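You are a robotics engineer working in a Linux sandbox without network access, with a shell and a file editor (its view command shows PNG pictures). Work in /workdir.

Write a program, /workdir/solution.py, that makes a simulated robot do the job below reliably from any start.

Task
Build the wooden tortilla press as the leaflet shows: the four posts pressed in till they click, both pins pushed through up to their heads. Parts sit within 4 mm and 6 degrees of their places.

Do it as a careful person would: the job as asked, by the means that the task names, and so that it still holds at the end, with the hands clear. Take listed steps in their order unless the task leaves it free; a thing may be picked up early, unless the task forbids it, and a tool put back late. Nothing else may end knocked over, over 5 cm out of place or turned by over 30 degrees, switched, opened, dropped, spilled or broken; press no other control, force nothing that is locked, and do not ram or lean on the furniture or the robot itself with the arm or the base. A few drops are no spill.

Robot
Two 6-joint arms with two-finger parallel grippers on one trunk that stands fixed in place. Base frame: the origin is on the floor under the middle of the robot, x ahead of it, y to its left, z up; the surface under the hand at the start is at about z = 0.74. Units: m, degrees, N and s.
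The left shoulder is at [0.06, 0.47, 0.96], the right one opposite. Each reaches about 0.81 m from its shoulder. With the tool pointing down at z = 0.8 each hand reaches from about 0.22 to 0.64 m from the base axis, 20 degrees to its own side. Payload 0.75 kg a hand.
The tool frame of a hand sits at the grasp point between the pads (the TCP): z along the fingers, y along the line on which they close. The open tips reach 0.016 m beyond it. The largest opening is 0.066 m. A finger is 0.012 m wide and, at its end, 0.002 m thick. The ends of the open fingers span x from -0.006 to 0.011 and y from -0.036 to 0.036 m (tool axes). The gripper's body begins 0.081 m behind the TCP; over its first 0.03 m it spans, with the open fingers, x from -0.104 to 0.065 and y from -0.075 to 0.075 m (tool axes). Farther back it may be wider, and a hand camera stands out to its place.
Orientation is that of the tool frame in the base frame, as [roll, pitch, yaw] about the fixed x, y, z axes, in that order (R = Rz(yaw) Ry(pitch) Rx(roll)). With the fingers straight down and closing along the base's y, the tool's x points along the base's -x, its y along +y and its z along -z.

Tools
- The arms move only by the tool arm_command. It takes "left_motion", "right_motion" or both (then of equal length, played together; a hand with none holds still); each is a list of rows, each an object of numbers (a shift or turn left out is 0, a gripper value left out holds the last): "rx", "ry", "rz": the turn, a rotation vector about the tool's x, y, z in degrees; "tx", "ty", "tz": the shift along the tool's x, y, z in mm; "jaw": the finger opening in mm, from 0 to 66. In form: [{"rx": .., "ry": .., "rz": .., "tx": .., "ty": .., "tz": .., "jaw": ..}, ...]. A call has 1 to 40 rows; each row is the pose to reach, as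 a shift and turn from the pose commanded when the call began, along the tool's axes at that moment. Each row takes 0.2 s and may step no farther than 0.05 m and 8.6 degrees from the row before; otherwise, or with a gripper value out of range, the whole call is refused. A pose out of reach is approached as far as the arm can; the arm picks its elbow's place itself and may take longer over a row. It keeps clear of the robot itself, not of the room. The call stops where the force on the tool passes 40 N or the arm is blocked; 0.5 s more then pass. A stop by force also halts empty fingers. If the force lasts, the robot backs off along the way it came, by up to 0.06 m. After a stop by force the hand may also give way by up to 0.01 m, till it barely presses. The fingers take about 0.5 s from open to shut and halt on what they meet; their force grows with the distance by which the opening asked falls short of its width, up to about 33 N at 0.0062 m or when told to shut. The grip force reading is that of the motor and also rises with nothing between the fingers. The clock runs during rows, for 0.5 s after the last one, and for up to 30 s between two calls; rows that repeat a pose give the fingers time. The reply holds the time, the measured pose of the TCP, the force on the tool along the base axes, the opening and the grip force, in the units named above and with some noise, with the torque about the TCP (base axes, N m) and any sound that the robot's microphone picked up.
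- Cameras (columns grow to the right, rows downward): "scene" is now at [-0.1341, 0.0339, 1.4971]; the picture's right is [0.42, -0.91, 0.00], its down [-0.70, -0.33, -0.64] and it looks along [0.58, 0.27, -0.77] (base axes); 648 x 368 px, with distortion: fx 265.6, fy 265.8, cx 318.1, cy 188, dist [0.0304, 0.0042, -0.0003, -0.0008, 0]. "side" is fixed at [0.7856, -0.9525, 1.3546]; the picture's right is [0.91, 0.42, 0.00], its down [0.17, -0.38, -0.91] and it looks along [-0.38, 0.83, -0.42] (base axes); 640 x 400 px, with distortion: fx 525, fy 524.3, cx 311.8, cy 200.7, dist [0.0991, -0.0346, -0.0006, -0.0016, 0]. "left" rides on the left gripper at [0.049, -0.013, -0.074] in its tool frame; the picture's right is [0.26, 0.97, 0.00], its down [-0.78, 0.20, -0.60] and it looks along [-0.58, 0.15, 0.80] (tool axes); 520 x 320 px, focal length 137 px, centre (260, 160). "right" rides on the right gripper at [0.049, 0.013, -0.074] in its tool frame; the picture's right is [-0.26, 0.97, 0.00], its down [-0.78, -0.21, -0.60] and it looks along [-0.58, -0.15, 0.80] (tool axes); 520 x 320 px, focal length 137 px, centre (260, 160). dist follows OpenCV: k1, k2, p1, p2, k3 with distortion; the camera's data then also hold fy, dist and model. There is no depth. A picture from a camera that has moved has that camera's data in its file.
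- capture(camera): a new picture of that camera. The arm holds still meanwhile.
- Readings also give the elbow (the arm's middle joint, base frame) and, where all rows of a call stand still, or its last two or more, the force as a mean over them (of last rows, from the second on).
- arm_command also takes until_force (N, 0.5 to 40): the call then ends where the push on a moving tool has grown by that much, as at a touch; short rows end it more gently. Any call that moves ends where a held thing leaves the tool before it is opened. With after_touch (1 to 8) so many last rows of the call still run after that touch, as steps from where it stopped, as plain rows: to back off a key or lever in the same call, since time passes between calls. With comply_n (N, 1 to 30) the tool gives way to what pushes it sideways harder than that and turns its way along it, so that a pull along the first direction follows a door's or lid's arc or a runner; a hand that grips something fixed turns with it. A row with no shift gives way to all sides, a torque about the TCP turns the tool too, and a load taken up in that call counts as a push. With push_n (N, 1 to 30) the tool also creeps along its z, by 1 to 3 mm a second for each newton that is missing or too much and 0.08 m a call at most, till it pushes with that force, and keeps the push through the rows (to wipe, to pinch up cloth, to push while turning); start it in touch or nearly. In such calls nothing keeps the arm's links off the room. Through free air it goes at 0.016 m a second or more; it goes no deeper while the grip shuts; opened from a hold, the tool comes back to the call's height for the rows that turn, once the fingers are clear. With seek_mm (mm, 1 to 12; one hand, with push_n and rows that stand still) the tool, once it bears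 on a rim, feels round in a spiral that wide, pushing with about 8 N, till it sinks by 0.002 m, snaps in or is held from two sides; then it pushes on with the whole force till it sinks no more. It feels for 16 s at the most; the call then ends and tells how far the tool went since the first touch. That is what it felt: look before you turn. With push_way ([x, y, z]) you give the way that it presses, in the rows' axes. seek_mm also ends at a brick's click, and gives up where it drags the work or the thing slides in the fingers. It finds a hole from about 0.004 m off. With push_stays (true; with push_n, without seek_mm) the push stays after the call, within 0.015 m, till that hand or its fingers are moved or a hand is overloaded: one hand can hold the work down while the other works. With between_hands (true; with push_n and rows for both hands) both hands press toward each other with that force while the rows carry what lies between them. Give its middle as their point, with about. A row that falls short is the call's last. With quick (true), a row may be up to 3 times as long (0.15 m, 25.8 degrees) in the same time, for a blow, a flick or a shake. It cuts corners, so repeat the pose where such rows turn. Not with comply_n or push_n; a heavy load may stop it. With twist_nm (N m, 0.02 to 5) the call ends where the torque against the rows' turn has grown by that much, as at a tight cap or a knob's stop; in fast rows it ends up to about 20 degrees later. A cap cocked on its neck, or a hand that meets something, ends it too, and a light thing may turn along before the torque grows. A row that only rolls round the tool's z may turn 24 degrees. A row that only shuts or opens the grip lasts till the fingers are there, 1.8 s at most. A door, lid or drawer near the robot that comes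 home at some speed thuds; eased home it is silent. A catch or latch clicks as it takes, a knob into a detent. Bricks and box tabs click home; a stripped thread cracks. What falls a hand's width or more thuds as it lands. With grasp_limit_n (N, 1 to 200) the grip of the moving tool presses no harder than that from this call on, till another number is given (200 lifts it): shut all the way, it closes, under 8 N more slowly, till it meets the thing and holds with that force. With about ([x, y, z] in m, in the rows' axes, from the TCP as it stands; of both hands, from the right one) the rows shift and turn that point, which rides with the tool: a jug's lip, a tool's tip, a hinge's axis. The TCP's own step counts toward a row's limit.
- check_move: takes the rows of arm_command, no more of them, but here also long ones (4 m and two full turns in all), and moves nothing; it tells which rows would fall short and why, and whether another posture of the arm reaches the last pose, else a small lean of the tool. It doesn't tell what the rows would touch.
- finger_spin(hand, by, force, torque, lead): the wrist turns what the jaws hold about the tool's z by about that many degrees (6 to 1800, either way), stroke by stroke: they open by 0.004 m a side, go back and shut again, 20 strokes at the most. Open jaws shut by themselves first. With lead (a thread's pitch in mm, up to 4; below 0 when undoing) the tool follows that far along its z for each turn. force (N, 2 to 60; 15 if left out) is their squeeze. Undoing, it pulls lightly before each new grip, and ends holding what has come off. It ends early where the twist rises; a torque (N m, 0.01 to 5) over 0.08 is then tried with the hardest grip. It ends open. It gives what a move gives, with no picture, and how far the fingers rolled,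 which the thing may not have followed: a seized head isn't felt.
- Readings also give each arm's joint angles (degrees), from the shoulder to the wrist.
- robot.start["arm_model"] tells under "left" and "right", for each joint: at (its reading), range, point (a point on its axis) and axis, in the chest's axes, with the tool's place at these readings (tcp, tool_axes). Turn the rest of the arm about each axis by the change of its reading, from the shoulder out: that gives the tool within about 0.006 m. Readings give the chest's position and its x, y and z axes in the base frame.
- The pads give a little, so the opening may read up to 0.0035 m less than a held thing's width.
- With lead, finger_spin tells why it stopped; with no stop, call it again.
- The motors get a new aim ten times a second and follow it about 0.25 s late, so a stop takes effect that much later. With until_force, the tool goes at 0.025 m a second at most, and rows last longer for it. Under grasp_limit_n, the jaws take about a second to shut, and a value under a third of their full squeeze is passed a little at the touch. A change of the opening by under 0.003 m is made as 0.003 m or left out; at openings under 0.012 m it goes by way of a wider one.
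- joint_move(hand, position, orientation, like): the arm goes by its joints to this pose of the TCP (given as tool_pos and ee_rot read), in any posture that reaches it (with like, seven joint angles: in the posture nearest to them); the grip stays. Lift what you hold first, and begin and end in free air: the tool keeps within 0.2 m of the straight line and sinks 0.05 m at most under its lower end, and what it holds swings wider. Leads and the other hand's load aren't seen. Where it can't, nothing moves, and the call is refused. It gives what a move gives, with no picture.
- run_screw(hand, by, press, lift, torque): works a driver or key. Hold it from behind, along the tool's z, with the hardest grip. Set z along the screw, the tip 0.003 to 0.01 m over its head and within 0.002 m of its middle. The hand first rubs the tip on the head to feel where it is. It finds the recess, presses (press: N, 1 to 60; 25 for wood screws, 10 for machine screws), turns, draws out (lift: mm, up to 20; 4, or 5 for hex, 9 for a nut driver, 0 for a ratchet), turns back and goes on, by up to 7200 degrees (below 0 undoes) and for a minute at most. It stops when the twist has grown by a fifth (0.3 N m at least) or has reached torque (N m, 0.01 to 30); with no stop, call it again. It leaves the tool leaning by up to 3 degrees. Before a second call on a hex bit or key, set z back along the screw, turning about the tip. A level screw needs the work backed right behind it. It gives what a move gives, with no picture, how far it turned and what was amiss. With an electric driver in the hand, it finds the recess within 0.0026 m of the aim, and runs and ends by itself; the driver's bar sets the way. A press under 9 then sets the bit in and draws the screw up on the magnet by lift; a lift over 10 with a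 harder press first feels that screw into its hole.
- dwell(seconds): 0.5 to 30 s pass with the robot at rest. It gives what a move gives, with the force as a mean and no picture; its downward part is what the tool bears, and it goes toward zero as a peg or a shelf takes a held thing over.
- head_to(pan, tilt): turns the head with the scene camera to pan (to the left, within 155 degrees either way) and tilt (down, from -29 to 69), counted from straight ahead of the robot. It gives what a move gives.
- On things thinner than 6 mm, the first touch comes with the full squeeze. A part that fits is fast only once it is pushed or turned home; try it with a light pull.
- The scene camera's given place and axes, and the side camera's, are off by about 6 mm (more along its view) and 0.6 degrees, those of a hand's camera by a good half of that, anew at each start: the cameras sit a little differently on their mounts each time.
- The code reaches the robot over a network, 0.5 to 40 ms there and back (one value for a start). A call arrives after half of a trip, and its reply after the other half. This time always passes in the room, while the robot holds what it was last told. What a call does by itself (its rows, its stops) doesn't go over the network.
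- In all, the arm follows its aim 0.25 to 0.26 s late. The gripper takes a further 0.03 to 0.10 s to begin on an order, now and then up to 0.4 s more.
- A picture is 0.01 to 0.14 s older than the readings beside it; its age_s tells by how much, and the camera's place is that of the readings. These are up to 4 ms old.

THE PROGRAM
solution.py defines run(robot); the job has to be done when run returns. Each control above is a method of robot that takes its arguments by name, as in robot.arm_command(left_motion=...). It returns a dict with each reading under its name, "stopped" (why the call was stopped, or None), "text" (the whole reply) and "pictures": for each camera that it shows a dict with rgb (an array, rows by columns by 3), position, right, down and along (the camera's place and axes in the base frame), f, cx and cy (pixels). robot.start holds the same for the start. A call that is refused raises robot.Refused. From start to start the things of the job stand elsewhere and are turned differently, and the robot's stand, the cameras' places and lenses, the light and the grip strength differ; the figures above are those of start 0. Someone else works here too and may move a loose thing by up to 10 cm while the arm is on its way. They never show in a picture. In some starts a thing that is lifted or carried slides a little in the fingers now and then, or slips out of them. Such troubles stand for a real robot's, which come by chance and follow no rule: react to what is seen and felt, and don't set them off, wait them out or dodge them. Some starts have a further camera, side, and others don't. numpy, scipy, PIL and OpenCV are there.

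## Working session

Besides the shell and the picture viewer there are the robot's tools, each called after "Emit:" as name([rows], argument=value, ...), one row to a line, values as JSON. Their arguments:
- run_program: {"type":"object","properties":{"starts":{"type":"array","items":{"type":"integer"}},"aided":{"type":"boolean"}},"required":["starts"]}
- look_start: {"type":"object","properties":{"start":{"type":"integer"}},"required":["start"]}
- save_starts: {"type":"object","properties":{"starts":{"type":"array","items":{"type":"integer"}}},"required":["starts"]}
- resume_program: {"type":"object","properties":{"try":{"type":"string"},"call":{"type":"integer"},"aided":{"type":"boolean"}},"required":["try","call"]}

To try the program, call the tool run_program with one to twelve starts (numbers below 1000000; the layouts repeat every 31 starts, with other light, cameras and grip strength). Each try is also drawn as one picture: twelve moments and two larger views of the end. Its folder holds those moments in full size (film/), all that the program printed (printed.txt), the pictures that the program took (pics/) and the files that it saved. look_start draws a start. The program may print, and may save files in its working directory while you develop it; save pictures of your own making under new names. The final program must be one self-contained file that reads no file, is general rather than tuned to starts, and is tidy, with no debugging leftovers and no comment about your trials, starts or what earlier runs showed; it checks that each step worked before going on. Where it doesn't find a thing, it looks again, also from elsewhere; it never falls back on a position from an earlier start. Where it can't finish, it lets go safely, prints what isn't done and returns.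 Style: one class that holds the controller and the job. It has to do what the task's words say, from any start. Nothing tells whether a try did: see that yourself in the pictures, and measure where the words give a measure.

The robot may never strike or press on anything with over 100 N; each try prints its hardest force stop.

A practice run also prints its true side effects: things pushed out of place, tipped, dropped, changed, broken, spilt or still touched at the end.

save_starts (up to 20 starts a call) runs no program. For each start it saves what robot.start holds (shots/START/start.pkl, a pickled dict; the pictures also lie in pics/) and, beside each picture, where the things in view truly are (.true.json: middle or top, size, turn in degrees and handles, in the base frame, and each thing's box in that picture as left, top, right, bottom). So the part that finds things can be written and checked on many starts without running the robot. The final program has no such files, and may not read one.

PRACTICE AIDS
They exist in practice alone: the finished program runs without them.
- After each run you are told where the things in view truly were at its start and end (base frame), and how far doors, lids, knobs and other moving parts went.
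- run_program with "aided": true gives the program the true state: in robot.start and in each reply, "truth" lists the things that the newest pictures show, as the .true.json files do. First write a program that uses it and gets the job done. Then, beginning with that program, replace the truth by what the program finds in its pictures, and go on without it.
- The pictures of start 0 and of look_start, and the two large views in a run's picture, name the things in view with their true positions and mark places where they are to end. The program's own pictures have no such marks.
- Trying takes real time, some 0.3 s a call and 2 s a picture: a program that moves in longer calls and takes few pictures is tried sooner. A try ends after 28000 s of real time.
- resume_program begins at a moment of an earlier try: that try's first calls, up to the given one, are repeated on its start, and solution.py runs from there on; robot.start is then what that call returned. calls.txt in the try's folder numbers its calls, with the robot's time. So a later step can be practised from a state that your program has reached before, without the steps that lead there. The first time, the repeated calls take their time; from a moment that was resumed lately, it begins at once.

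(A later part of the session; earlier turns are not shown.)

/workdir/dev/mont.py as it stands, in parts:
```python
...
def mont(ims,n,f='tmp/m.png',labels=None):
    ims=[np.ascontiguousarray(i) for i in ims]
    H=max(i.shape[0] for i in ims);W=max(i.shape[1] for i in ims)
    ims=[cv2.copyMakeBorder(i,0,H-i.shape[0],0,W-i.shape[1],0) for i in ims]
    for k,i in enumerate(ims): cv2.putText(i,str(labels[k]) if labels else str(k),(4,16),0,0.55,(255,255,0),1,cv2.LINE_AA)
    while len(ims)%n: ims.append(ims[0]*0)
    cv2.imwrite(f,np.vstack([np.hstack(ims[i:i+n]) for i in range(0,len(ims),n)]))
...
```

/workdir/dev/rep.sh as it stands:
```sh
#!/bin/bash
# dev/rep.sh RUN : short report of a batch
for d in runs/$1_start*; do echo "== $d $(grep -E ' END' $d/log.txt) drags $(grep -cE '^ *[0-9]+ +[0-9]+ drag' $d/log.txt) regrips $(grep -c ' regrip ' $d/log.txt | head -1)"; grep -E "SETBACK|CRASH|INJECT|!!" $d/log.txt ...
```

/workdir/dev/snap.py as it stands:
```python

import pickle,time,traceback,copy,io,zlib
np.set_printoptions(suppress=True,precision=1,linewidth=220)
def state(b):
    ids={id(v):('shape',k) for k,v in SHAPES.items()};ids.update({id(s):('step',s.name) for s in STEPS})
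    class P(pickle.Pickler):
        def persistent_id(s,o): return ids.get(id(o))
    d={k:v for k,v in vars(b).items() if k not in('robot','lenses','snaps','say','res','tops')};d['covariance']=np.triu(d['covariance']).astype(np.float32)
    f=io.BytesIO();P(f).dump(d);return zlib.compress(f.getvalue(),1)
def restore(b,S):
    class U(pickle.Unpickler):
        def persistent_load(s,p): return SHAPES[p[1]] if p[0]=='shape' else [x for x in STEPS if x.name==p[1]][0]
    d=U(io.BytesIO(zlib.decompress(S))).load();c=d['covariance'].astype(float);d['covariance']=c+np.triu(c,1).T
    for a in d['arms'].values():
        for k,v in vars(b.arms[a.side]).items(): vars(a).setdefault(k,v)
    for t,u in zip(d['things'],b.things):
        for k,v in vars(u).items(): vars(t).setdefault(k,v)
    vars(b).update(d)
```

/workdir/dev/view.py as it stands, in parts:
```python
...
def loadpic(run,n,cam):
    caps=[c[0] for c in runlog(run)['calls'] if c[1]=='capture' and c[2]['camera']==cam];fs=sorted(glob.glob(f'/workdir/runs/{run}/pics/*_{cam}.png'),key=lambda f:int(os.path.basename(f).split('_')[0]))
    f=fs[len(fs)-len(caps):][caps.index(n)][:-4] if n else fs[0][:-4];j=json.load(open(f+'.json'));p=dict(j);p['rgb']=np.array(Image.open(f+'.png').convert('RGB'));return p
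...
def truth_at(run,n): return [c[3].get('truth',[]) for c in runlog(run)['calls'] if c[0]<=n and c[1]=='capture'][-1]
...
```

Emit:
run_program(starts=[97,102,105,107,113,149,150,151,152,153,154,125], aided=true)

```text
start 97: the program ran to its end; ended at 860 s after 549 calls; force stops 0; side effects: none; picture: runs/026_start97/film.png
truly, at the start (base frame, m): press base middle [0.4, 0.055, 0.751], turned -90.0 degrees; top plate middle [0.377, 0.414, 0.763], turned 175.0 degrees; pressure block middle [0.7, -0.331, 0.757], turned 146.0 degrees; press lever middle [0.615, 0.356, 0.752], turned 64.0 degrees; steel pin middle [0.285, -0.172, 0.764], turned -95.0 degrees; steel pin middle [0.279, -0.244, 0.764], turned -95.0 degrees; short post middle [0.584, 0.147, 0.747], turned 136.0 degrees; short post middle [0.579, -0.385, 0.747], turned -102.0 degrees; tall post middle [0.405, -0.374, 0.747], turned -24.0 degrees; tall post middle [0.433, -0.207, 0.747], turned 3.0 degrees; pin rest middle [0.287, -0.209, 0.752], turned -95.0 degrees; slotted board middle [0.52, -0.24, 0.75], turned -90.0 degrees
truly, at the end (base frame, m): press base middle [0.401, 0.056, 0.751], turned -90.0 degrees; top plate middle [0.401, 0.071, 0.785], turned -90.0 degrees; pressure block middle [0.401, 0.056, 0.813], turned 90.0 degrees; press lever middle [0.4, 0.065, 0.841], turned -90.0 degrees; steel pin middle [0.401, 0.158, 0.793], turned -90.0 degrees; steel pin middle [0.4, -0.045, 0.841], turned -90.0 degrees; short post middle [0.425, 0.157, 0.777], turned -90.0 degrees; short post middle [0.378, 0.158, 0.777], turned -90.0 degrees; tall post middle [0.376, -0.045, 0.802], turned -90.0 degrees; tall post middle [0.423, -0.046, 0.802], turned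 -90.0 degrees
The tortilla press is built.

start 102: the program ran to its end; ended at 1018 s after 676 calls; force stops 0; side effects: none; picture: runs/026_start102/film.png
truly, at the start (base frame, m): press base middle [0.376, 0.224, 0.751], turned 159.0 degrees; top plate middle [0.317, 0.514, 0.763], turned -91.0 degrees; pressure block middle [0.287, -0.202, 0.757], turned 45.0 degrees; press lever middle [0.614, 0.476, 0.752], turned 104.0 degrees; steel pin middle [0.278, -0.027, 0.764], turned -106.0 degrees; steel pin middle [0.259, -0.095, 0.764], turned -106.0 degrees; short post middle [0.384, -0.085, 0.747], turned 3.0 degrees; short post middle [0.426, -0.254, 0.747], turned 147.0 degrees; tall post middle [0.559, 0.034, 0.747], turned -180.0 degrees; tall post middle [0.49, 0.051, 0.747], turned 113.0 degrees; pin rest middle [0.273, -0.062, 0.752], turned -106.0 degrees; slotted board middle [0.47, -0.09, 0.75], turned -90.0 degrees
truly, at the end (base frame, m): press base middle [0.375, 0.221, 0.751], turned 160.0 degrees; top plate middle [0.389, 0.216, 0.785], turned 160.0 degrees; pressure block middle [0.375, 0.221, 0.813], turned -20.0 degrees; press lever middle [0.383, 0.217, 0.841], turned 161.0 degrees; steel pin middle [0.47, 0.187, 0.792], turned 161.0 degrees; steel pin middle [0.279, 0.255, 0.842], turned 160.0 degrees; short post middle [0.462, 0.165, 0.777], turned 161.0 degrees; short post middle [0.478, 0.209, 0.777], turned 161.0 degrees; tall post middle [0.271, 0.233, 0.802], turned -20.0 degrees; tall post middle [0.287, 0.277, 0.802], turned 160.0 degrees
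The tortilla press is built.

start 105: the program ran to its end; ended at 794 s after 546 calls; force stops 0; side effects: none; picture: runs/026_start105/film.png
truly, at the start (base frame, m): press base middle [0.343, 0.104, 0.751], turned -87.0 degrees; top plate middle [0.33, 0.453, 0.763], turned -8.0 degrees; pressure block middle [0.338, -0.339, 0.757], turned 129.0 degrees; press lever middle [0.502, 0.362, 0.752], turned -94.0 degrees; steel pin middle [0.339, -0.097, 0.764], turned -89.0 degrees; steel pin middle [0.34, -0.168, 0.764], turned -89.0 degrees; short post middle [0.595, -0.15, 0.747], turned -129.0 degrees; short post middle [0.672, -0.187, 0.747], turned -89.0 degrees; tall post middle [0.53, 0.174, 0.747], turned 132.0 degrees; tall post middle [0.281, -0.225, 0.747], turned -122.0 degrees; pin rest middle [0.344, -0.132, 0.752], turned -89.0 degrees; slotted board middle [0.47, -0.19, 0.75], turned -90.0 degrees; leaflet middle [0.736, 0.123, 0.873], turned -82.0 degrees
truly, at the end (base frame, m): press base middle [0.346, 0.105, 0.751], turned -87.0 degrees; top plate middle [0.345, 0.12, 0.785], turned -87.0 degrees; pressure block middle [0.345, 0.104, 0.813], turned -87.0 degrees; press lever middle [0.346, 0.114, 0.841], turned -87.0 degrees; steel pin middle [0.351, 0.003, 0.841], turned -87.0 degrees; steel pin middle [0.341, 0.206, 0.793], turned -87.0 degrees; short post middle [0.318, 0.205, 0.777], turned 92.0 degrees; short post middle [0.364, 0.207, 0.777], turned -87.0 degrees; tall post middle [0.374, 0.004, 0.802], turned -87.0 degrees; tall post middle [0.327, 0.002, 0.802], turned 92.0 degrees
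The tortilla press is built.

start 107: the program ran to its end; ended at 1092 s after 743 calls; force stops 0; side effects: none; picture: runs/026_start107/film.png
truly, at the start (base frame, m): press base middle [0.359, 0.101, 0.751], turned -90.0 degrees; top plate middle [0.331, 0.391, 0.763], turned -76.0 degrees; pressure block middle [0.385, -0.128, 0.757], turned 91.0 degrees; press lever middle [0.592, 0.404, 0.752], turned -154.0 degrees; steel pin middle [0.298, -0.091, 0.764], turned -102.0 degrees; steel pin middle [0.283, -0.161, 0.764], turned -102.0 degrees; short post middle [0.562, 0.158, 0.747], turned -176.0 degrees; short post middle [0.58, -0.226, 0.747], turned -136.0 degrees; tall post middle [0.509, 0.029, 0.747], turned -146.0 degrees; tall post middle [0.316, -0.275, 0.747], turned 78.0 degrees; pin rest middle [0.295, -0.127, 0.752], turned -102.0 degrees; slotted board middle [0.495, -0.238, 0.75], turned -82.0 degrees; leaflet middle [0.727, 0.068, 0.873], turned -90.0 degrees
truly, at the end (base frame, m): press base middle [0.384, 0.108, 0.751], turned -81.0 degrees; top plate middle [0.382, 0.122, 0.785], turned -81.0 degrees; pressure block middle [0.384, 0.107, 0.813], turned -81.0 degrees; press lever middle [0.384, 0.118, 0.841], turned -81.0 degrees; steel pin middle [0.4, 0.008, 0.842], turned -81.0 degrees; steel pin middle [0.368, 0.208, 0.793], turned -81.0 degrees; short post middle [0.392, 0.212, 0.777], turned -81.0 degrees; short post middle [0.345, 0.205, 0.777], turned 99.0 degrees; tall post middle [0.423, 0.011, 0.802], turned -81.0 degrees; tall post middle [0.377, 0.004, 0.802], turned -81.0 degrees
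The tortilla press is built.

start 113: the program ran to its end; ended at 1169 s after 768 calls; force stops 0; side effects: none; picture: runs/026_start113/film.png
truly, at the start (base frame, m): press base middle [0.471, 0.28, 0.751], turned 9.0 degrees; top plate middle [0.382, 0.558, 0.763], turned -83.0 degrees; pressure block middle [0.44, -0.108, 0.76], turned -7.0 degrees; press lever middle [0.546, 0.666, 0.752], turned 100.0 degrees; steel pin middle [0.33, -0.019, 0.764], turned -106.0 degrees; steel pin middle [0.311, -0.088, 0.764], turned -106.0 degrees; short post middle [0.532, 0.114, 0.747], turned 177.0 degrees; short post middle [0.368, 0.095, 0.747], turned -101.0 degrees; tall post middle [0.331, 0.133, 0.747], turned 79.0 degrees; tall post middle [0.6, 0.117, 0.747], turned 132.0 degrees; pin rest middle [0.325, -0.055, 0.752], turned -106.0 degrees; slotted board middle [0.52, -0.04, 0.75], turned -90.0 degrees; leaflet middle [0.784, 0.261, 0.873], turned -88.0 degrees
truly, at the end (base frame, m): press base middle [0.471, 0.282, 0.751], turned 9.0 degrees; top plate middle [0.455, 0.28, 0.785], turned 9.0 degrees; pressure block middle [0.471, 0.282, 0.813], turned -171.0 degrees; press lever middle [0.461, 0.282, 0.841], turned 9.0 degrees; steel pin middle [0.371, 0.265, 0.792], turned 9.0 degrees; steel pin middle [0.571, 0.298, 0.842], turned 9.0 degrees; short post middle [0.367, 0.289, 0.777], turned -170.0 degrees; short post middle [0.374, 0.243, 0.777], turned 10.0 degrees; tall post middle [0.575, 0.275, 0.802], turned 9.0 degrees; tall post middle [0.567, 0.321, 0.802], turned 9.0 degrees
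The tortilla press is built.

start 149: the program ran to its end; ended at 983 s after 643 calls; force stops 0; side effects: none; picture: runs/026_start149/film.png
truly, at the start (base frame, m): press base middle [0.448, 0.122, 0.751], turned 87.0 degrees; top plate middle [0.424, 0.486, 0.763], turned 102.0 degrees; pressure block middle [0.378, -0.308, 0.757], turned 63.0 degrees; press lever middle [0.626, 0.414, 0.752], turned 71.0 degrees; steel pin middle [0.37, -0.132, 0.764], turned -84.0 degrees; steel pin middle [0.378, -0.203, 0.764], turned -84.0 degrees; short post middle [0.458, -0.203, 0.747], turned 141.0 degrees; short post middle [0.66, -0.109, 0.747], turned -26.0 degrees; tall post middle [0.475, -0.392, 0.747], turned 97.0 degrees; tall post middle [0.606, 0.073, 0.747], turned 166.0 degrees; pin rest middle [0.379, -0.167, 0.752], turned -84.0 degrees; slotted board middle [0.57, -0.19, 0.75], turned -90.0 degrees
truly, at the end (base frame, m): press base middle [0.445, 0.123, 0.751], turned 88.0 degrees; top plate middle [0.444, 0.108, 0.785], turned 88.0 degrees; pressure block middle [0.445, 0.123, 0.813], turned 88.0 degrees; press lever middle [0.445, 0.114, 0.841], turned 88.0 degrees; steel pin middle [0.443, 0.022, 0.793], turned 88.0 degrees; steel pin middle [0.449, 0.225, 0.841], turned 88.0 degrees; short post middle [0.465, 0.021, 0.777], turned 88.0 degrees; short post middle [0.418, 0.023, 0.777], turned -92.0 degrees; tall post middle [0.473, 0.224, 0.802], turned -92.0 degrees; tall post middle [0.426, 0.226, 0.802], turned 89.0 degrees
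The tortilla press is built.

start 150: the program ran to its end; ended at 2604 s after 1296 calls; force stops 0; side effects: none; picture: runs/026_start150/film.png
truly, at the start (base frame, m): press base middle [0.401, 0.194, 0.751], turned -169.0 degrees; top plate middle [0.38, 0.458, 0.763], turned 180.0 degrees; pressure block middle [0.27, -0.207, 0.757], turned -61.0 degrees; press lever middle [0.528, 0.543, 0.752], turned -87.0 degrees; steel pin middle [0.272, -0.018, 0.764], turned -114.0 degrees; steel pin middle [0.242, -0.083, 0.764], turned -114.0 degrees; short post middle [0.489, 0.041, 0.747], turned 71.0 degrees; short post middle [0.479, -0.275, 0.747], turned 155.0 degrees; tall post middle [0.313, -0.104, 0.747], turned -36.0 degrees; tall post middle [0.564, -0.154, 0.747], turned 1.0 degrees; pin rest middle [0.262, -0.053, 0.752], turned -114.0 degrees; slotted board middle [0.47, -0.09, 0.75], turned -90.0 degrees
truly, at the end (base frame, m): press base middle [0.401, 0.194, 0.751], turned -170.0 degrees; top plate middle [0.417, 0.198, 0.785], turned -170.0 degrees; pressure block middle [0.27, -0.207, 0.757], turned -61.0 degrees; press lever middle [0.528, 0.543, 0.752], turned -87.0 degrees; steel pin middle [0.255, -0.01, 0.764], turned -118.0 degrees; steel pin middle [0.195, -0.059, 0.787], turned -101.0 degrees; short post middle [0.505, 0.19, 0.777], turned -170.0 degrees; short post middle [0.496, 0.236, 0.777], turned -170.0 degrees; tall post middle [0.297, 0.199, 0.802], turned -170.0 degrees; tall post middle [0.305, 0.153, 0.802], turned 11.0 degrees
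Not done: pin of the plate, pressure block, lever, pin of the lever. Last setback: the pin is nowhere to be seen.

start 151: the program ran to its end; ended at 985 s after 651 calls; force stops 0; side effects: none; picture: runs/026_start151/film.png
truly, at the start (base frame, m): press base middle [0.39, 0.307, 0.751], turned -3.0 degrees; top plate middle [0.355, 0.535, 0.763], turned 79.0 degrees; pressure block middle [0.478, 0.118, 0.757], turned 9.0 degrees; press lever middle [0.559, 0.567, 0.752], turned -89.0 degrees; steel pin middle [0.282, 0.028, 0.764], turned -88.0 degrees; steel pin middle [0.284, -0.043, 0.764], turned -88.0 degrees; short post middle [0.258, -0.154, 0.747], turned 52.0 degrees; short post middle [0.359, 0.159, 0.747], turned -105.0 degrees; tall post middle [0.382, -0.022, 0.747], turned -1.0 degrees; tall post middle [0.586, -0.066, 0.747], turned -175.0 degrees; pin rest middle [0.288, -0.007, 0.752], turned -88.0 degrees; slotted board middle [0.47, -0.04, 0.75], turned -90.0 degrees; leaflet middle [0.709, 0.29, 0.873], turned -86.0 degrees
truly, at the end (base frame, m): press base middle [0.39, 0.309, 0.751], turned -3.0 degrees; top plate middle [0.374, 0.31, 0.785], turned -3.0 degrees; pressure block middle [0.39, 0.309, 0.813], turned -4.0 degrees; press lever middle [0.381, 0.31, 0.841], turned -3.0 degrees; steel pin middle [0.491, 0.303, 0.841], turned -3.0 degrees; steel pin middle [0.288, 0.315, 0.792], turned -3.0 degrees; short post middle [0.287, 0.292, 0.777], turned 177.0 degrees; short post middle [0.29, 0.339, 0.777], turned -3.0 degrees; tall post middle [0.49, 0.28, 0.802], turned 177.0 degrees; tall post middle [0.492, 0.327, 0.802], turned -3.0 degrees
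The tortilla press is built.

start 152: the program ran to its end; ended at 1107 s after 755 calls; force stops 0; side effects: none; picture: runs/026_start152/film.png
truly, at the start (base frame, m): press base middle [0.319, 0.07, 0.751], turned 89.0 degrees; top plate middle [0.354, 0.367, 0.763], turned 180.0 degrees; pressure block middle [0.567, -0.166, 0.757], turned -71.0 degrees; press lever middle [0.518, 0.253, 0.752], turned -78.0 degrees; steel pin middle [0.336, -0.136, 0.764], turned -103.0 degrees; steel pin middle [0.319, -0.206, 0.764], turned -103.0 degrees; short post middle [0.367, -0.335, 0.747], turned 81.0 degrees; short post middle [0.5, 0.04, 0.747], turned 137.0 degrees; tall post middle [0.592, -0.297, 0.747], turned 29.0 degrees; tall post middle [0.549, -0.037, 0.747], turned 118.0 degrees; slotted board middle [0.47, -0.19, 0.75], turned -90.0 degrees; pin rest middle [0.332, -0.172, 0.752], turned -103.0 degrees
truly, at the end (base frame, m): press base middle [0.318, 0.069, 0.751], turned 90.0 degrees; top plate middle [0.317, 0.054, 0.785], turned 89.0 degrees; pressure block middle [0.317, 0.069, 0.813], turned 90.0 degrees; press lever middle [0.315, 0.059, 0.841], turned 88.0 degrees; steel pin middle [0.317, -0.033, 0.793], turned 90.0 degrees; steel pin middle [0.319, 0.17, 0.842], turned 89.0 degrees; short post middle [0.341, -0.033, 0.777], turned -90.0 degrees; short post middle [0.294, -0.032, 0.777], turned 90.0 degrees; tall post middle [0.342, 0.17, 0.802], turned -90.0 degrees; tall post middle [0.295, 0.171, 0.802], turned -90.0 degrees
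The tortilla press is built.

start 153: the program ran to its end; ended at 756 s after 511 calls; force stops 0; side effects: none; picture: runs/026_start153/film.png
truly, at the start (base frame, m): press base middle [0.448, 0.246, 0.751], turned -91.0 degrees; top plate middle [0.422, 0.597, 0.763], turned -101.0 degrees; pressure block middle [0.586, 0.21, 0.757], turned -38.0 degrees; press lever middle [0.374, 0.428, 0.752], turned 173.0 degrees; steel pin middle [0.357, 0.017, 0.764], turned -82.0 degrees; steel pin middle [0.368, -0.054, 0.764], turned -81.0 degrees; short post middle [0.296, 0.142, 0.747], turned 173.0 degrees; short post middle [0.516, -0.207, 0.747], turned 44.0 degrees; tall post middle [0.582, 0.322, 0.747], turned 175.0 degrees; tall post middle [0.362, -0.215, 0.747], turned 65.0 degrees; pin rest middle [0.367, -0.018, 0.752], turned -82.0 degrees; slotted board middle [0.52, -0.04, 0.75], turned -90.0 degrees
truly, at the end (base frame, m): press base middle [0.451, 0.246, 0.751], turned -90.0 degrees; top plate middle [0.451, 0.262, 0.785], turned -90.0 degrees; pressure block middle [0.451, 0.246, 0.813], turned 90.0 degrees; press lever middle [0.45, 0.255, 0.841], turned -90.0 degrees; steel pin middle [0.452, 0.347, 0.793], turned -90.0 degrees; steel pin middle [0.45, 0.144, 0.841], turned -90.0 degrees; short post middle [0.475, 0.347, 0.777], turned -91.0 degrees; short post middle [0.428, 0.347, 0.777], turned -90.0 degrees; tall post middle [0.474, 0.144, 0.802], turned -90.0 degrees; tall post middle [0.427, 0.144, 0.802], turned 90.0 degrees
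The tortilla press is built.

start 154: the program ran to its end; ended at 817 s after 554 calls; force stops 0; side effects: none; picture: runs/026_start154/film.png
truly, at the start (base frame, m): press base middle [0.44, 0.2, 0.751], turned -90.0 degrees; top plate middle [0.364, 0.486, 0.763], turned -101.0 degrees; pressure block middle [0.57, 0.075, 0.757], turned 95.0 degrees; press lever middle [0.587, 0.515, 0.752], turned -98.0 degrees; steel pin middle [0.355, -0.034, 0.764], turned -90.0 degrees; steel pin middle [0.355, -0.106, 0.764], turned -90.0 degrees; short post middle [0.439, -0.023, 0.747], turned -9.0 degrees; short post middle [0.389, -0.191, 0.747], turned -178.0 degrees; tall post middle [0.31, 0.044, 0.747], turned 75.0 degrees; tall post middle [0.322, 0.176, 0.747], turned 12.0 degrees; pin rest middle [0.36, -0.07, 0.752], turned -90.0 degrees; slotted board middle [0.52, -0.09, 0.75], turned -90.0 degrees
truly, at the end (base frame, m): press base middle [0.441, 0.2, 0.751], turned -90.0 degrees; top plate middle [0.441, 0.215, 0.785], turned -90.0 degrees; pressure block middle [0.44, 0.199, 0.813], turned -90.0 degrees; press lever middle [0.441, 0.209, 0.841], turned -90.0 degrees; steel pin middle [0.441, 0.301, 0.792], turned -90.0 degrees; steel pin middle [0.44, 0.098, 0.841], turned -90.0 degrees; short post middle [0.465, 0.301, 0.777], turned 90.0 degrees; short post middle [0.418, 0.301, 0.777], turned 90.0 degrees; tall post middle [0.417, 0.098, 0.802], turned 90.0 degrees; tall post middle [0.464, 0.098, 0.802], turned -90.0 degrees
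The tortilla press is built.

start 125: the program ran to its end; ended at 798 s after 533 calls; force stops 0; side effects: none; picture: runs/026_start125/film.png
truly, at the start (base frame, m): press base middle [0.5, 0.086, 0.751], turned -96.0 degrees; top plate middle [0.364, 0.383, 0.763], turned -78.0 degrees; pressure block middle [0.621, -0.255, 0.757], turned 95.0 degrees; press lever middle [0.612, 0.391, 0.752], turned 92.0 degrees; steel pin middle [0.362, -0.132, 0.764], turned -88.0 degrees; steel pin middle [0.364, -0.203, 0.764], turned -88.0 degrees; short post middle [0.312, -0.296, 0.747], turned -105.0 degrees; short post middle [0.314, 0.153, 0.747], turned -91.0 degrees; tall post middle [0.407, -0.339, 0.747], turned -29.0 degrees; tall post middle [0.609, -0.363, 0.747], turned -90.0 degrees; pin rest middle [0.368, -0.167, 0.752], turned -88.0 degrees; slotted board middle [0.52, -0.19, 0.75], turned -90.0 degrees; leaflet middle [0.748, 0.058, 0.873], turned -92.0 degrees
truly, at the end (base frame, m): press base middle [0.501, 0.087, 0.751], turned -96.0 degrees; top plate middle [0.504, 0.102, 0.785], turned -96.0 degrees; pressure block middle [0.502, 0.087, 0.813], turned 84.0 degrees; press lever middle [0.502, 0.096, 0.841], turned -96.0 degrees; steel pin middle [0.513, 0.187, 0.792], turned -96.0 degrees; steel pin middle [0.49, -0.014, 0.842], turned -96.0 degrees; short post middle [0.489, 0.19, 0.777], turned -96.0 degrees; short post middle [0.536, 0.185, 0.777], turned -96.0 degrees; tall post middle [0.467, -0.012, 0.802], turned 83.0 degrees; tall post middle [0.513, -0.017, 0.802], turned -96.0 degrees
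The tortilla press is built.
```

```bash
cd /workdir; dev/rep.sh 026 | cut -c1-150 | grep -v '!!' | head -120
```

```text
== runs/026_start102 676  1018 END [] drags 4 regrips 2
 51   116 INJECT drop short post [ 420.2 -146.9  815. ]
 53   118 SETBACK the short post has slipped @ carry_out > insert > fetch > hand_over > travel > travel_to > follow > play > command > command > order
128   220 INJECT drop short post [392.2 -66.7 867.4]
130   222 SETBACK the short post has slipped @ carry_out > insert > fetch > hand_over > travel > travel_to > follow > play > command > command > order
164   266 INJECT base shift [-8.6 86.6  0. ]
167   272 SETBACK base not where expected @ carry_out > insert > approach > approach > observe > observe > check > doubt_about
217   376 INJECT drop tall post [442.   56.7 767.1]
219   378 SETBACK the tall post has slipped @ carry_out > insert > fetch > pick_up > pick > pick > glide > follow > play > command > command > order
362   606 INJECT drop plate [325.1 510.8 798.5]
364   608 SETBACK the plate has slipped @ carry_out > insert > fetch > pick_up > pick > pick > glide > follow > play > command > command > order
380   628 SETBACK the plate has slipped @ carry_out > insert > fetch > pick_up > pick > pick > glide > follow > play > command > command > order
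489   769 INJECT drop block [ 289.9 -206.9  811.9]
491   771 SETBACK the block has slipped @ carry_out > insert > fetch > hand_over > travel > travel_to > follow > play > command > command > order
577   886 INJECT drop pin [262.1 -99.4 784.7]
579   888 SETBACK the pin has slipped @ carry_out > insert > fetch > pick_up > pick > pick > glide > follow > play > command > command > order
== runs/026_start105 546   794 END [] drags 2 regrips 2
123   229 INJECT drop short post [ 568.6 -211.6  806.5]
125   232 SETBACK the short post has slipped @ carry_out > insert > fetch > hand_over > travel > travel_to > follow > play > command > command > order
285   451 INJECT drop plate [323.6 461.8 787.7]
287   454 SETBACK the plate has slipped @ carry_out > insert > fetch > pick_up > pick > pick > glide > follow > play > command > command > order
462   678 INJECT drop pin [337.4 -91.  796.9]
464   680 SETBACK the pin has slipped @ carry_out > insert > fetch > pick_up > pick > pick > glide > follow > play > command > command > order
== runs/026_start107 743  1092 END [] drags 0 regrips 2
 56   139 INJECT drop short post [ 527.5 -144.4  827.3]
 58   141 SETBACK the short post has slipped @ carry_out > insert > fetch > hand_over > travel > travel_to > follow > play > command > command > order
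135   236 INJECT drop short post [508.2 124.8 797.4]
137   238 SETBACK the short post has slipped @ carry_out > insert > fetch > hand_over > travel > travel_to > follow > play > command > command > order
192   314 INJECT base shift [-31.4  87.1   0. ]
194   318 SETBACK base not where expected @ carry_out > insert > approach > approach > observe > observe > check > doubt_about
300   487 INJECT drop tall post [510.1  29.4 777.4]
302   489 SETBACK the tall post has slipped @ carry_out > insert > fetch > pick_up > pick > pick > glide > follow > play > command > command > order
399   617 INJECT drop pin [296.5 -91.6 783.9]
401   618 SETBACK the pin has slipped @ carry_out > insert > fetch > pick_up > pick > pick > glide > follow > play > command > command > order
415   647 SETBACK pin not where expected @ carry_out > insert > fetch > pick_up > pick > pick > take > watch > doubt_about
436   680 INJECT drop pin [ 282.4 -159.8  791.4]
438   682 SETBACK the pin has slipped @ carry_out > insert > fetch > pick_up > pick > pick > glide > follow > play > command > command > order
570   869 INJECT drop block [ 384.4 -128.4  789.9]
572   871 SETBACK the block has slipped @ carry_out > insert > fetch > pick_up > pick > pick > glide > follow > play > command > command > order
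616   930 INJECT drop lever [591.1 406.  808.9]
618   932 SETBACK the lever has slipped @ carry_out > insert > fetch > set_down > travel > travel_to > follow > play > command > command > order
== runs/026_start113 768  1169 END [] drags 3 regrips 2
 64   153 INJECT drop short post [325.6  55.1 773.5]
 66   155 SETBACK the short post has slipped @ carry_out > insert > fetch > pick_up > pick > pick > glide > follow > play > command > command > order
133   254 INJECT drop short post [533.3 115.6 781.2]
135   256 SETBACK the short post has slipped @ carry_out > insert > fetch > pick_up > pick > pick > glide > follow > play > command > command > order
385   654 INJECT drop pin [326.4 -16.3 793.7]
387   656 SETBACK the pin has slipped @ carry_out > insert > fetch > pick_up > pick > pick > glide > follow > play > command > command > order
406   688 INJECT drop pin [306.  -86.5 792.5]
408   690 SETBACK the pin has slipped @ carry_out > insert > fetch > pick_up > pick > pick > glide > follow > play > command > command > order
419   712 SETBACK pin not where expected @ carry_out > insert > fetch > pick_up > pick > pick > take > watch > doubt_about
527   865 INJECT drop lever [542.7 666.3 776.1]
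529   867 SETBACK the lever has slipped @ carry_out > insert > fetch > pick_up > pick > pick > glide > follow > play > command > command > order
617   978 SETBACK the pin of the lever does not go in @ carry_out > insert > enter
691  1069 SETBACK the pin of the lever does not go in @ carry_out > insert > enter
== runs/026_start125 533   798 END [] drags 1 regrips 2
124   218 INJECT base shift [ 32.1 -12.7   0. ]
150   276 INJECT drop tall post [ 413.4 -331.8  882.6]
152   279 SETBACK the tall post has slipped @ carry_out > insert > fetch > hand_over > travel > travel_to > follow > play > command > command > order
371   589 INJECT drop block [482.2 -97.6 837.8]
373   591 SETBACK the block has slipped @ carry_out > insert > fetch > hand_over > travel > travel_to > follow > play > command > command > order
== runs/026_start149 643   983 END [] drags 3 regrips 2
140   248 INJECT base shift [-51.3 -19.2   0. ]
142   251 SETBACK base not where expected @ carry_out > insert > approach > approach > observe > observe > check > doubt_about
410   645 INJECT drop block [ 382.3 -308.9  795.1]
412   648 SETBACK the block has slipped @ carry_out > insert > fetch > pick_up > pick > pick > glide > follow > play > command > command > order
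473   732 INJECT drop lever [619.2 417.7 787.2]
475   734 SETBACK the lever has slipped @ carry_out > insert > fetch > pick_up > pick > pick > glide > follow > play > command > command > order
546   849 INJECT drop pin [ 400.  -179.7  840.9]
548   850 SETBACK the pin has slipped @ carry_out > insert > fetch > hand_over > travel > travel_to > follow > play > command > command > order
== runs/026_start150 1296  2604 END ['pin of the plate', 'pressure block', 'lever', 'pin of the lever'] drags 1 regrips 0
334   523 INJECT drop pin [269.1 -18.1 786.1]
336   524 SETBACK the pin has slipped @ carry_out > insert > fetch > pick_up > pick > pick > glide > follow > play > command > command > order
357   562 INJECT drop pin [242.6 -80.8 800.1]
359   564 SETBACK the pin has slipped @ carry_out > insert > fetch > pick_up > pick > pick > glide > follow > play > command > command > order
435   708 SETBACK the pin is nowhere to be seen @ carry_out > insert > fetch > survey > locate
510   870 SETBACK the pin is nowhere to be seen @ carry_out > insert > fetch > survey > locate
582  1027 SETBACK the pin is nowhere to be seen @ carry_out > insert > fetch > survey > locate
660  1201 SETBACK the pin is nowhere to be seen @ carry_out > insert > fetch > survey > locate
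742  1388 SETBACK the pin is nowhere to be seen @ carry_out > insert > fetch > survey > locate
818  1558 SETBACK the pin is nowhere to be seen @ carry_out > insert > fetch > survey > locate
896  1742 SETBACK the pin is nowhere to be seen @ carry_out > insert > fetch > survey > locate
977  1925 SETBACK the pin is nowhere to be seen @ carry_out > insert > fetch > survey > locate
1061  2105 SETBACK the pin is nowhere to be seen @ carry_out > insert > fetch > survey > locate
1142  2281 SETBACK the pin is nowhere to be seen @ carry_out > insert > fetch > survey > locate
1212  2425 SETBACK the pin is nowhere to be seen @ carry_out > insert > fetch > survey > locate
1290  2592 SETBACK the pin is nowhere to be seen @ carry_out > insert > fetch > survey > locate
== runs/026_start151 651   985 END [] drags 1 regrips 2
 55   134 INJECT drop short post [ 287.7 -137.6  788.8]
 57   136 SETBACK the short post has slipped @ carry_out > insert > fetch > hand_over > travel > travel_to > follow > play > command > command > order
189   351 SETBACK the tall post has slipped @ carry_out > insert > fetch > hand_over > travel > travel_to > follow > play > command > command > order
221   397 SETBACK the grip on the tall post is 0 mm wide @ carry_out > insert > fetch > hand_over > close_on > close_on
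229   409 SETBACK tall post not where expected @ carry_out > insert > fetch > hand_over > check > doubt_about
255   455 SETBACK tall post not where expected @ carry_out > insert > fetch > hand_over > check > doubt_about
364   630 INJECT drop tall post [ 568.4 -142.7  779.2]
366   632 SETBACK the tall post has slipped @ carry_out > insert > fetch > pick_up > pick > pick > glide > follow > play > command > command > order
460   757 INJECT drop pin [287.4  27.2 782.2]
462   759 SETBACK the pin has slipped @ carry_out > insert > fetch > pick_up > pick > pick > glide > follow > play > command > command > order
== runs/026_start152 755  1106 END [] drags 1 regrips 2
101   198 INJECT drop short post [501.   34.4 776.3]
103   200 SETBACK the short post has slipped @ carry_out > insert > fetch > pick_up > pick > pick > glide > follow > play > command > command > order
183   340 INJECT drop tall post [ 591.9 -301.7  806.3]
185   342 SETBACK the tall post has slipped @ carry_out > insert > fetch > hand_over > travel > travel_to > follow > play > command > command > order
400   634 INJECT drop block [ 565.4 -171.5  792. ]
402   636 SETBACK the block has slipped @ carry_out > insert > fetch > pick_up > pick > pick > glide > follow > play > command > command > order
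422   665 SETBACK the block has slipped @ carry_out > insert > fetch > pick_up > pick > pick > glide > follow > play > command > command > order
488   759 INJECT drop lever [522.6 248.  770.6]
490   760 SETBACK the lever has slipped @ carry_out > insert > fetch > pick_up > pick > pick > glide > follow > play > command > command > order
554   854 INJECT drop pin [ 319.1 -207.6  790.2]
556   856 SETBACK the pin has slipped @ carry_out > insert > fetch > pick_up > pick > pick > glide > follow > play > command > command > order
670   986 SETBACK the pin of the lever does not go in @ carry_out > insert > enter
== runs/026_start153 511   756 END [] drags 0 regrips 2
 45   123 SETBACK short post not where expected @ carry_out > insert > fetch > pick_up > pick > pick > take > watch > doubt_about
210   361 INJECT drop tall post [573.7 261.  822.8]
212   363 SETBACK the tall post has slipped @ carry_out > insert > fetch > hand_over > travel > travel_to > follow > play > command > command > order
374   597 INJECT drop block [604.5 233.5 787.4]
376   599 SETBACK the block has slipped @ carry_out > insert > fetch > pick_up > pick > pick > glide > follow > play > command > command > order
== runs/026_start154 554   817 END [] drags 2 regrips 2
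 51   130 INJECT drop short post [ 390.4 -190.6  784.2]
 53   132 SETBACK the short post has slipped @ carry_out > insert > fetch > pick_up > pick > pick > glide > follow > play > command > command > order
```

View /workdir/runs/026_start150/film.png

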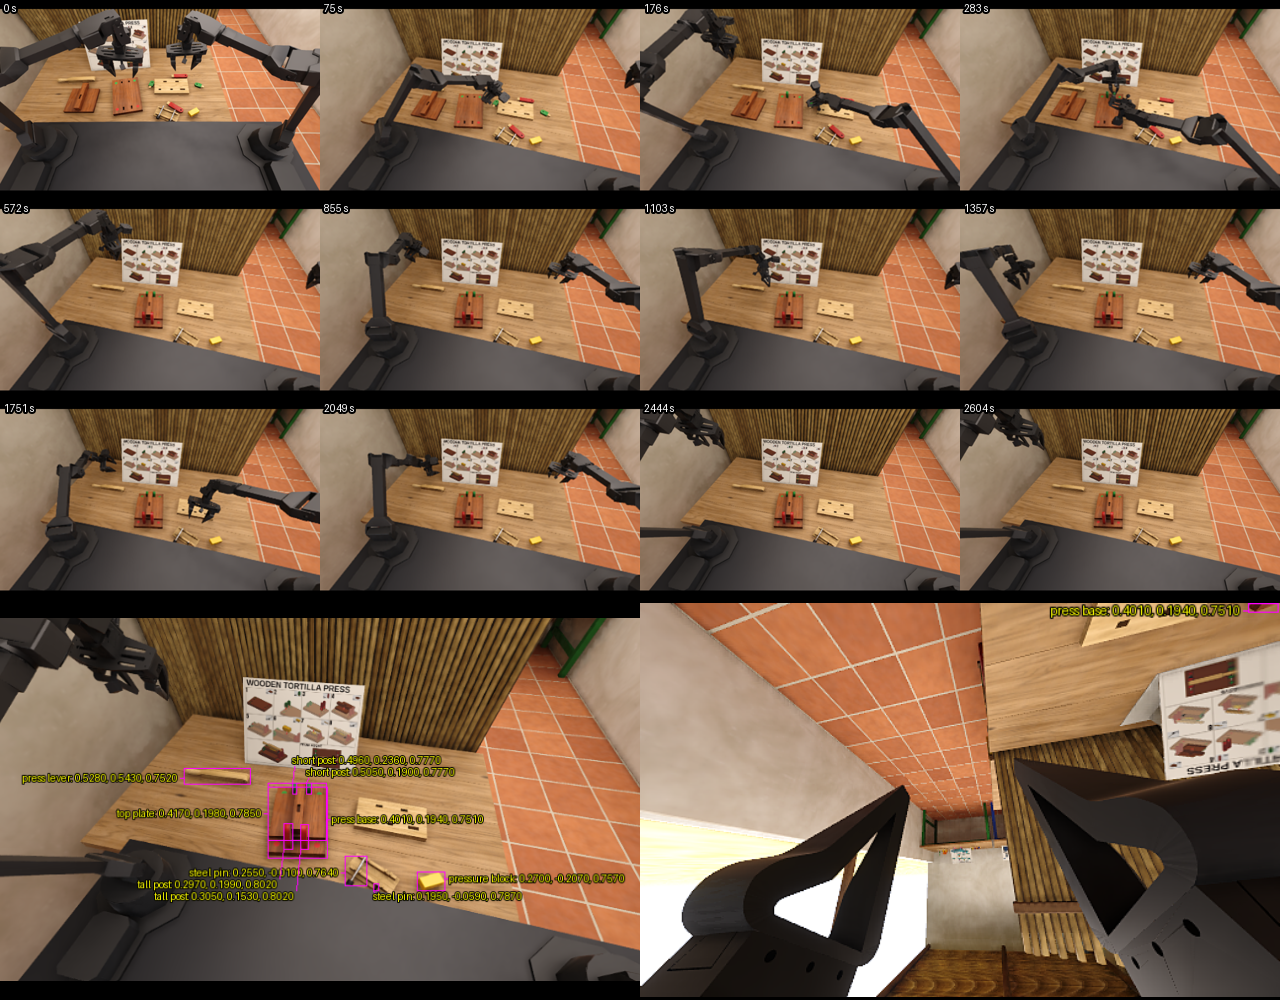

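```bash
cd /workdir; awk '$1>=350 && $1<=400' runs/026_start150/log.txt | cut -c1-160 | head -50; cat dev/view.py | head -60
```

```text
352   556   look left *pin:0.78/138(1.5mm 0.4d)
355   559   close: miss [ 0.9 -0.   0.2 -0.2  0.3 -0. ] grip at [ 0. 32. 12.] z [ 0.  0. -1.] w 0.0078 cost 1.5
356   560   closed 6.6 32.9
357   562 INJECT drop pin [242.6 -80.8 800.1]
359   564 SETBACK the pin has slipped @ carry_out > insert > fetch > pick_up > pick > pick > glide > follow > play > command > command > order
359   564 ATTEMPT pin of the plate
359   564 recover
359   564 withdraw left
361   566 withdraw right
363   567 locate pin
363   567 confirm pin
367   577   look right rest:0.40/254[2mm 0d]
367   577   detect pin 0.00  
369   579   look right 
369   579   detect pin 0.00  
371   583   look right 
371   583   detect pin 0.00  
374   589   look scene 
374   589   detect pin 0.00  
376   594   look right 
376   594   detect pin 0.00  
379   601   look left 
379   601   detect pin 0.00  
382   609   look right 
382   609   detect pin 0.00  
384   612   look right 
384   612   detect pin 0.00  
386   616   look left 
386   616   detect pin 0.00  
388   619   look right 
388   619   detect pin 0.00  
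391   626   look right 
391   626   detect pin 0.00  
394   633   look left 
394   633   detect pin 0.00  
396   636   look left 
396   636   detect pin 0.00  
398   640   look right 
398   640   detect pin 0.00  
400   642   look left 
400   642   detect pin 0.00  
import sys,os
from dev.load import *
from PIL import Image
exec(open('/workdir/dev/snap.py').read())
from dev.mont import mont
_c={}
def runlog(run):
    if run not in _c: _c[run]=pickle.load(open(f'/workdir/runs/{run}/log.pkl','rb'))
    return _c[run]
def loadpic(run,n,cam):
    caps=[c[0] for c in runlog(run)['calls'] if c[1]=='capture' and c[2]['camera']==cam];fs=sorted(glob.glob(f'/workdir/runs/{run}/pics/*_{cam}.png'),key=lambda f:int(os.path.basename(f).split('_')[0]))
    f=fs[len(fs)-len(caps):][caps.index(n)][:-4] if n else fs[0][:-4];j=json.load(open(f+'.json'));p=dict(j);p['rgb']=np.array(Image.open(f+'.png').convert('RGB'));return p
def at(run,n):
    L=runlog(run);S,foc,cam=L['snaps'][n];s=int(run.split('start')[1])%31
    st=pickle.load(open(f'/workdir/shots/{s}/start.pkl','rb'));st['pictures']=L['lenses']
    b=PressBuilder(Record(start=st));restore(b,S);p=loadpic(run,n,cam);p['camera']=b.cameras[cam];return b,p,[b.things[i] for i in foc]
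def top(run,n):
    L=runlog(run);st=pickle.load(open('/workdir/shots/0/start.pkl','rb'));st['pictures']=L['lenses']
    b=PressBuilder(Record(start=st));restore(b,L['tops'][n][0] if n in L['tops'] else L['snaps'][n][0]);return b
def truth_at(run,n): return [c[3].get('truth',[]) for c in runlog(run)['calls'] if c[0]<=n and c[1]=='capture'][-1]
def overlay(b,p,things=None,f=3,crop=None,pad=25):
    im=cv2.resize(p['rgb'][...,::-1],None,fx=f,fy=f,interpolation=cv2.INTER_CUBIC);px=[]
    for t in things or b.known():
        e=outline(p,b.pose(p['camera']),b.scene(t),0)
        if len(e.pixels)<2: continue
        d,s=match(p,e,1.5);px+=list(e.pixels)
        for u,dd,ss in zip(e.pixels,d,s):
            col=(255,0,0) if ss<.035 else (0,255,0) if abs(dd)<.8 else (255,0,255)
            cv2.circle(im,tuple(np.round(((u+.5)*f-.5)*8).astype(int)),8,col,-1,cv2.LINE_AA,3)
    if crop:
        m=(np.min(px,0)+np.max(px,0))/2 if px else np.array([260,100]);x0=int(np.clip(m[0]-crop[0]/2,0,im.shape[1]/f-crop[0])*f);y0=int(np.clip(m[1]-crop[1]/2,0,im.shape[0]/f-crop[1])*f)
        im=im[y0:y0+crop[1]*f,x0:x0+crop[0]*f]
    return im
if __name__=='__main__':
    # run:n[:kind] ...
    ims=[];f=int(os.environ.get('F',3));W=os.environ.get('W','170,130');crop=tuple(map(int,W.split(','))) if W!='0' else None
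    for a in sys.argv[1:]:
        run,n,*k=a.split(':');b,p,foc=at(run,int(n));b.study(p,foc)
        th=[t for t in b.known() if t.kind.replace(' ','_') in k] if k and k!=['all'] else None if k else foc
        if k and len(k)==2 and k[1].isdigit(): th=[th[int(k[1])]]
        ims.append(overlay(b,p,th,f,crop))
    mont(ims,int(os.environ.get('N',3)),labels=sys.argv[1:])
```

```bash
cd /workdir; cat > tmp/v.py <<'E'
from dev.view import *
ims=[cv2.resize(loadpic('026_start150',n,'right')['rgb'][...,::-1],None,fx=1.5,fy=1.5) for n in (367,369,371,376)]
mont(ims,2,labels=['367','369','371','376'])
for n in (367,369,371): print([ (t['name'],t.get('middle'),t.get('size')) for t in truth_at('026_start150',n) if 'pin' in t['name']])
E
./py tmp/v.py
```

```text
[('steel pin', None, [0.019, 0.094, 0.019]), ('steel pin', None, [0.019, 0.094, 0.019]), ('pin rest', None, [0.14, 0.07, 0.025])]
[('steel pin', None, [0.019, 0.094, 0.019]), ('steel pin', None, [0.019, 0.094, 0.019]), ('pin rest', None, [0.14, 0.07, 0.025])]
[('steel pin', None, [0.019, 0.094, 0.019]), ('steel pin', None, [0.019, 0.094, 0.019]), ('pin rest', None, [0.14, 0.07, 0.025])]
```

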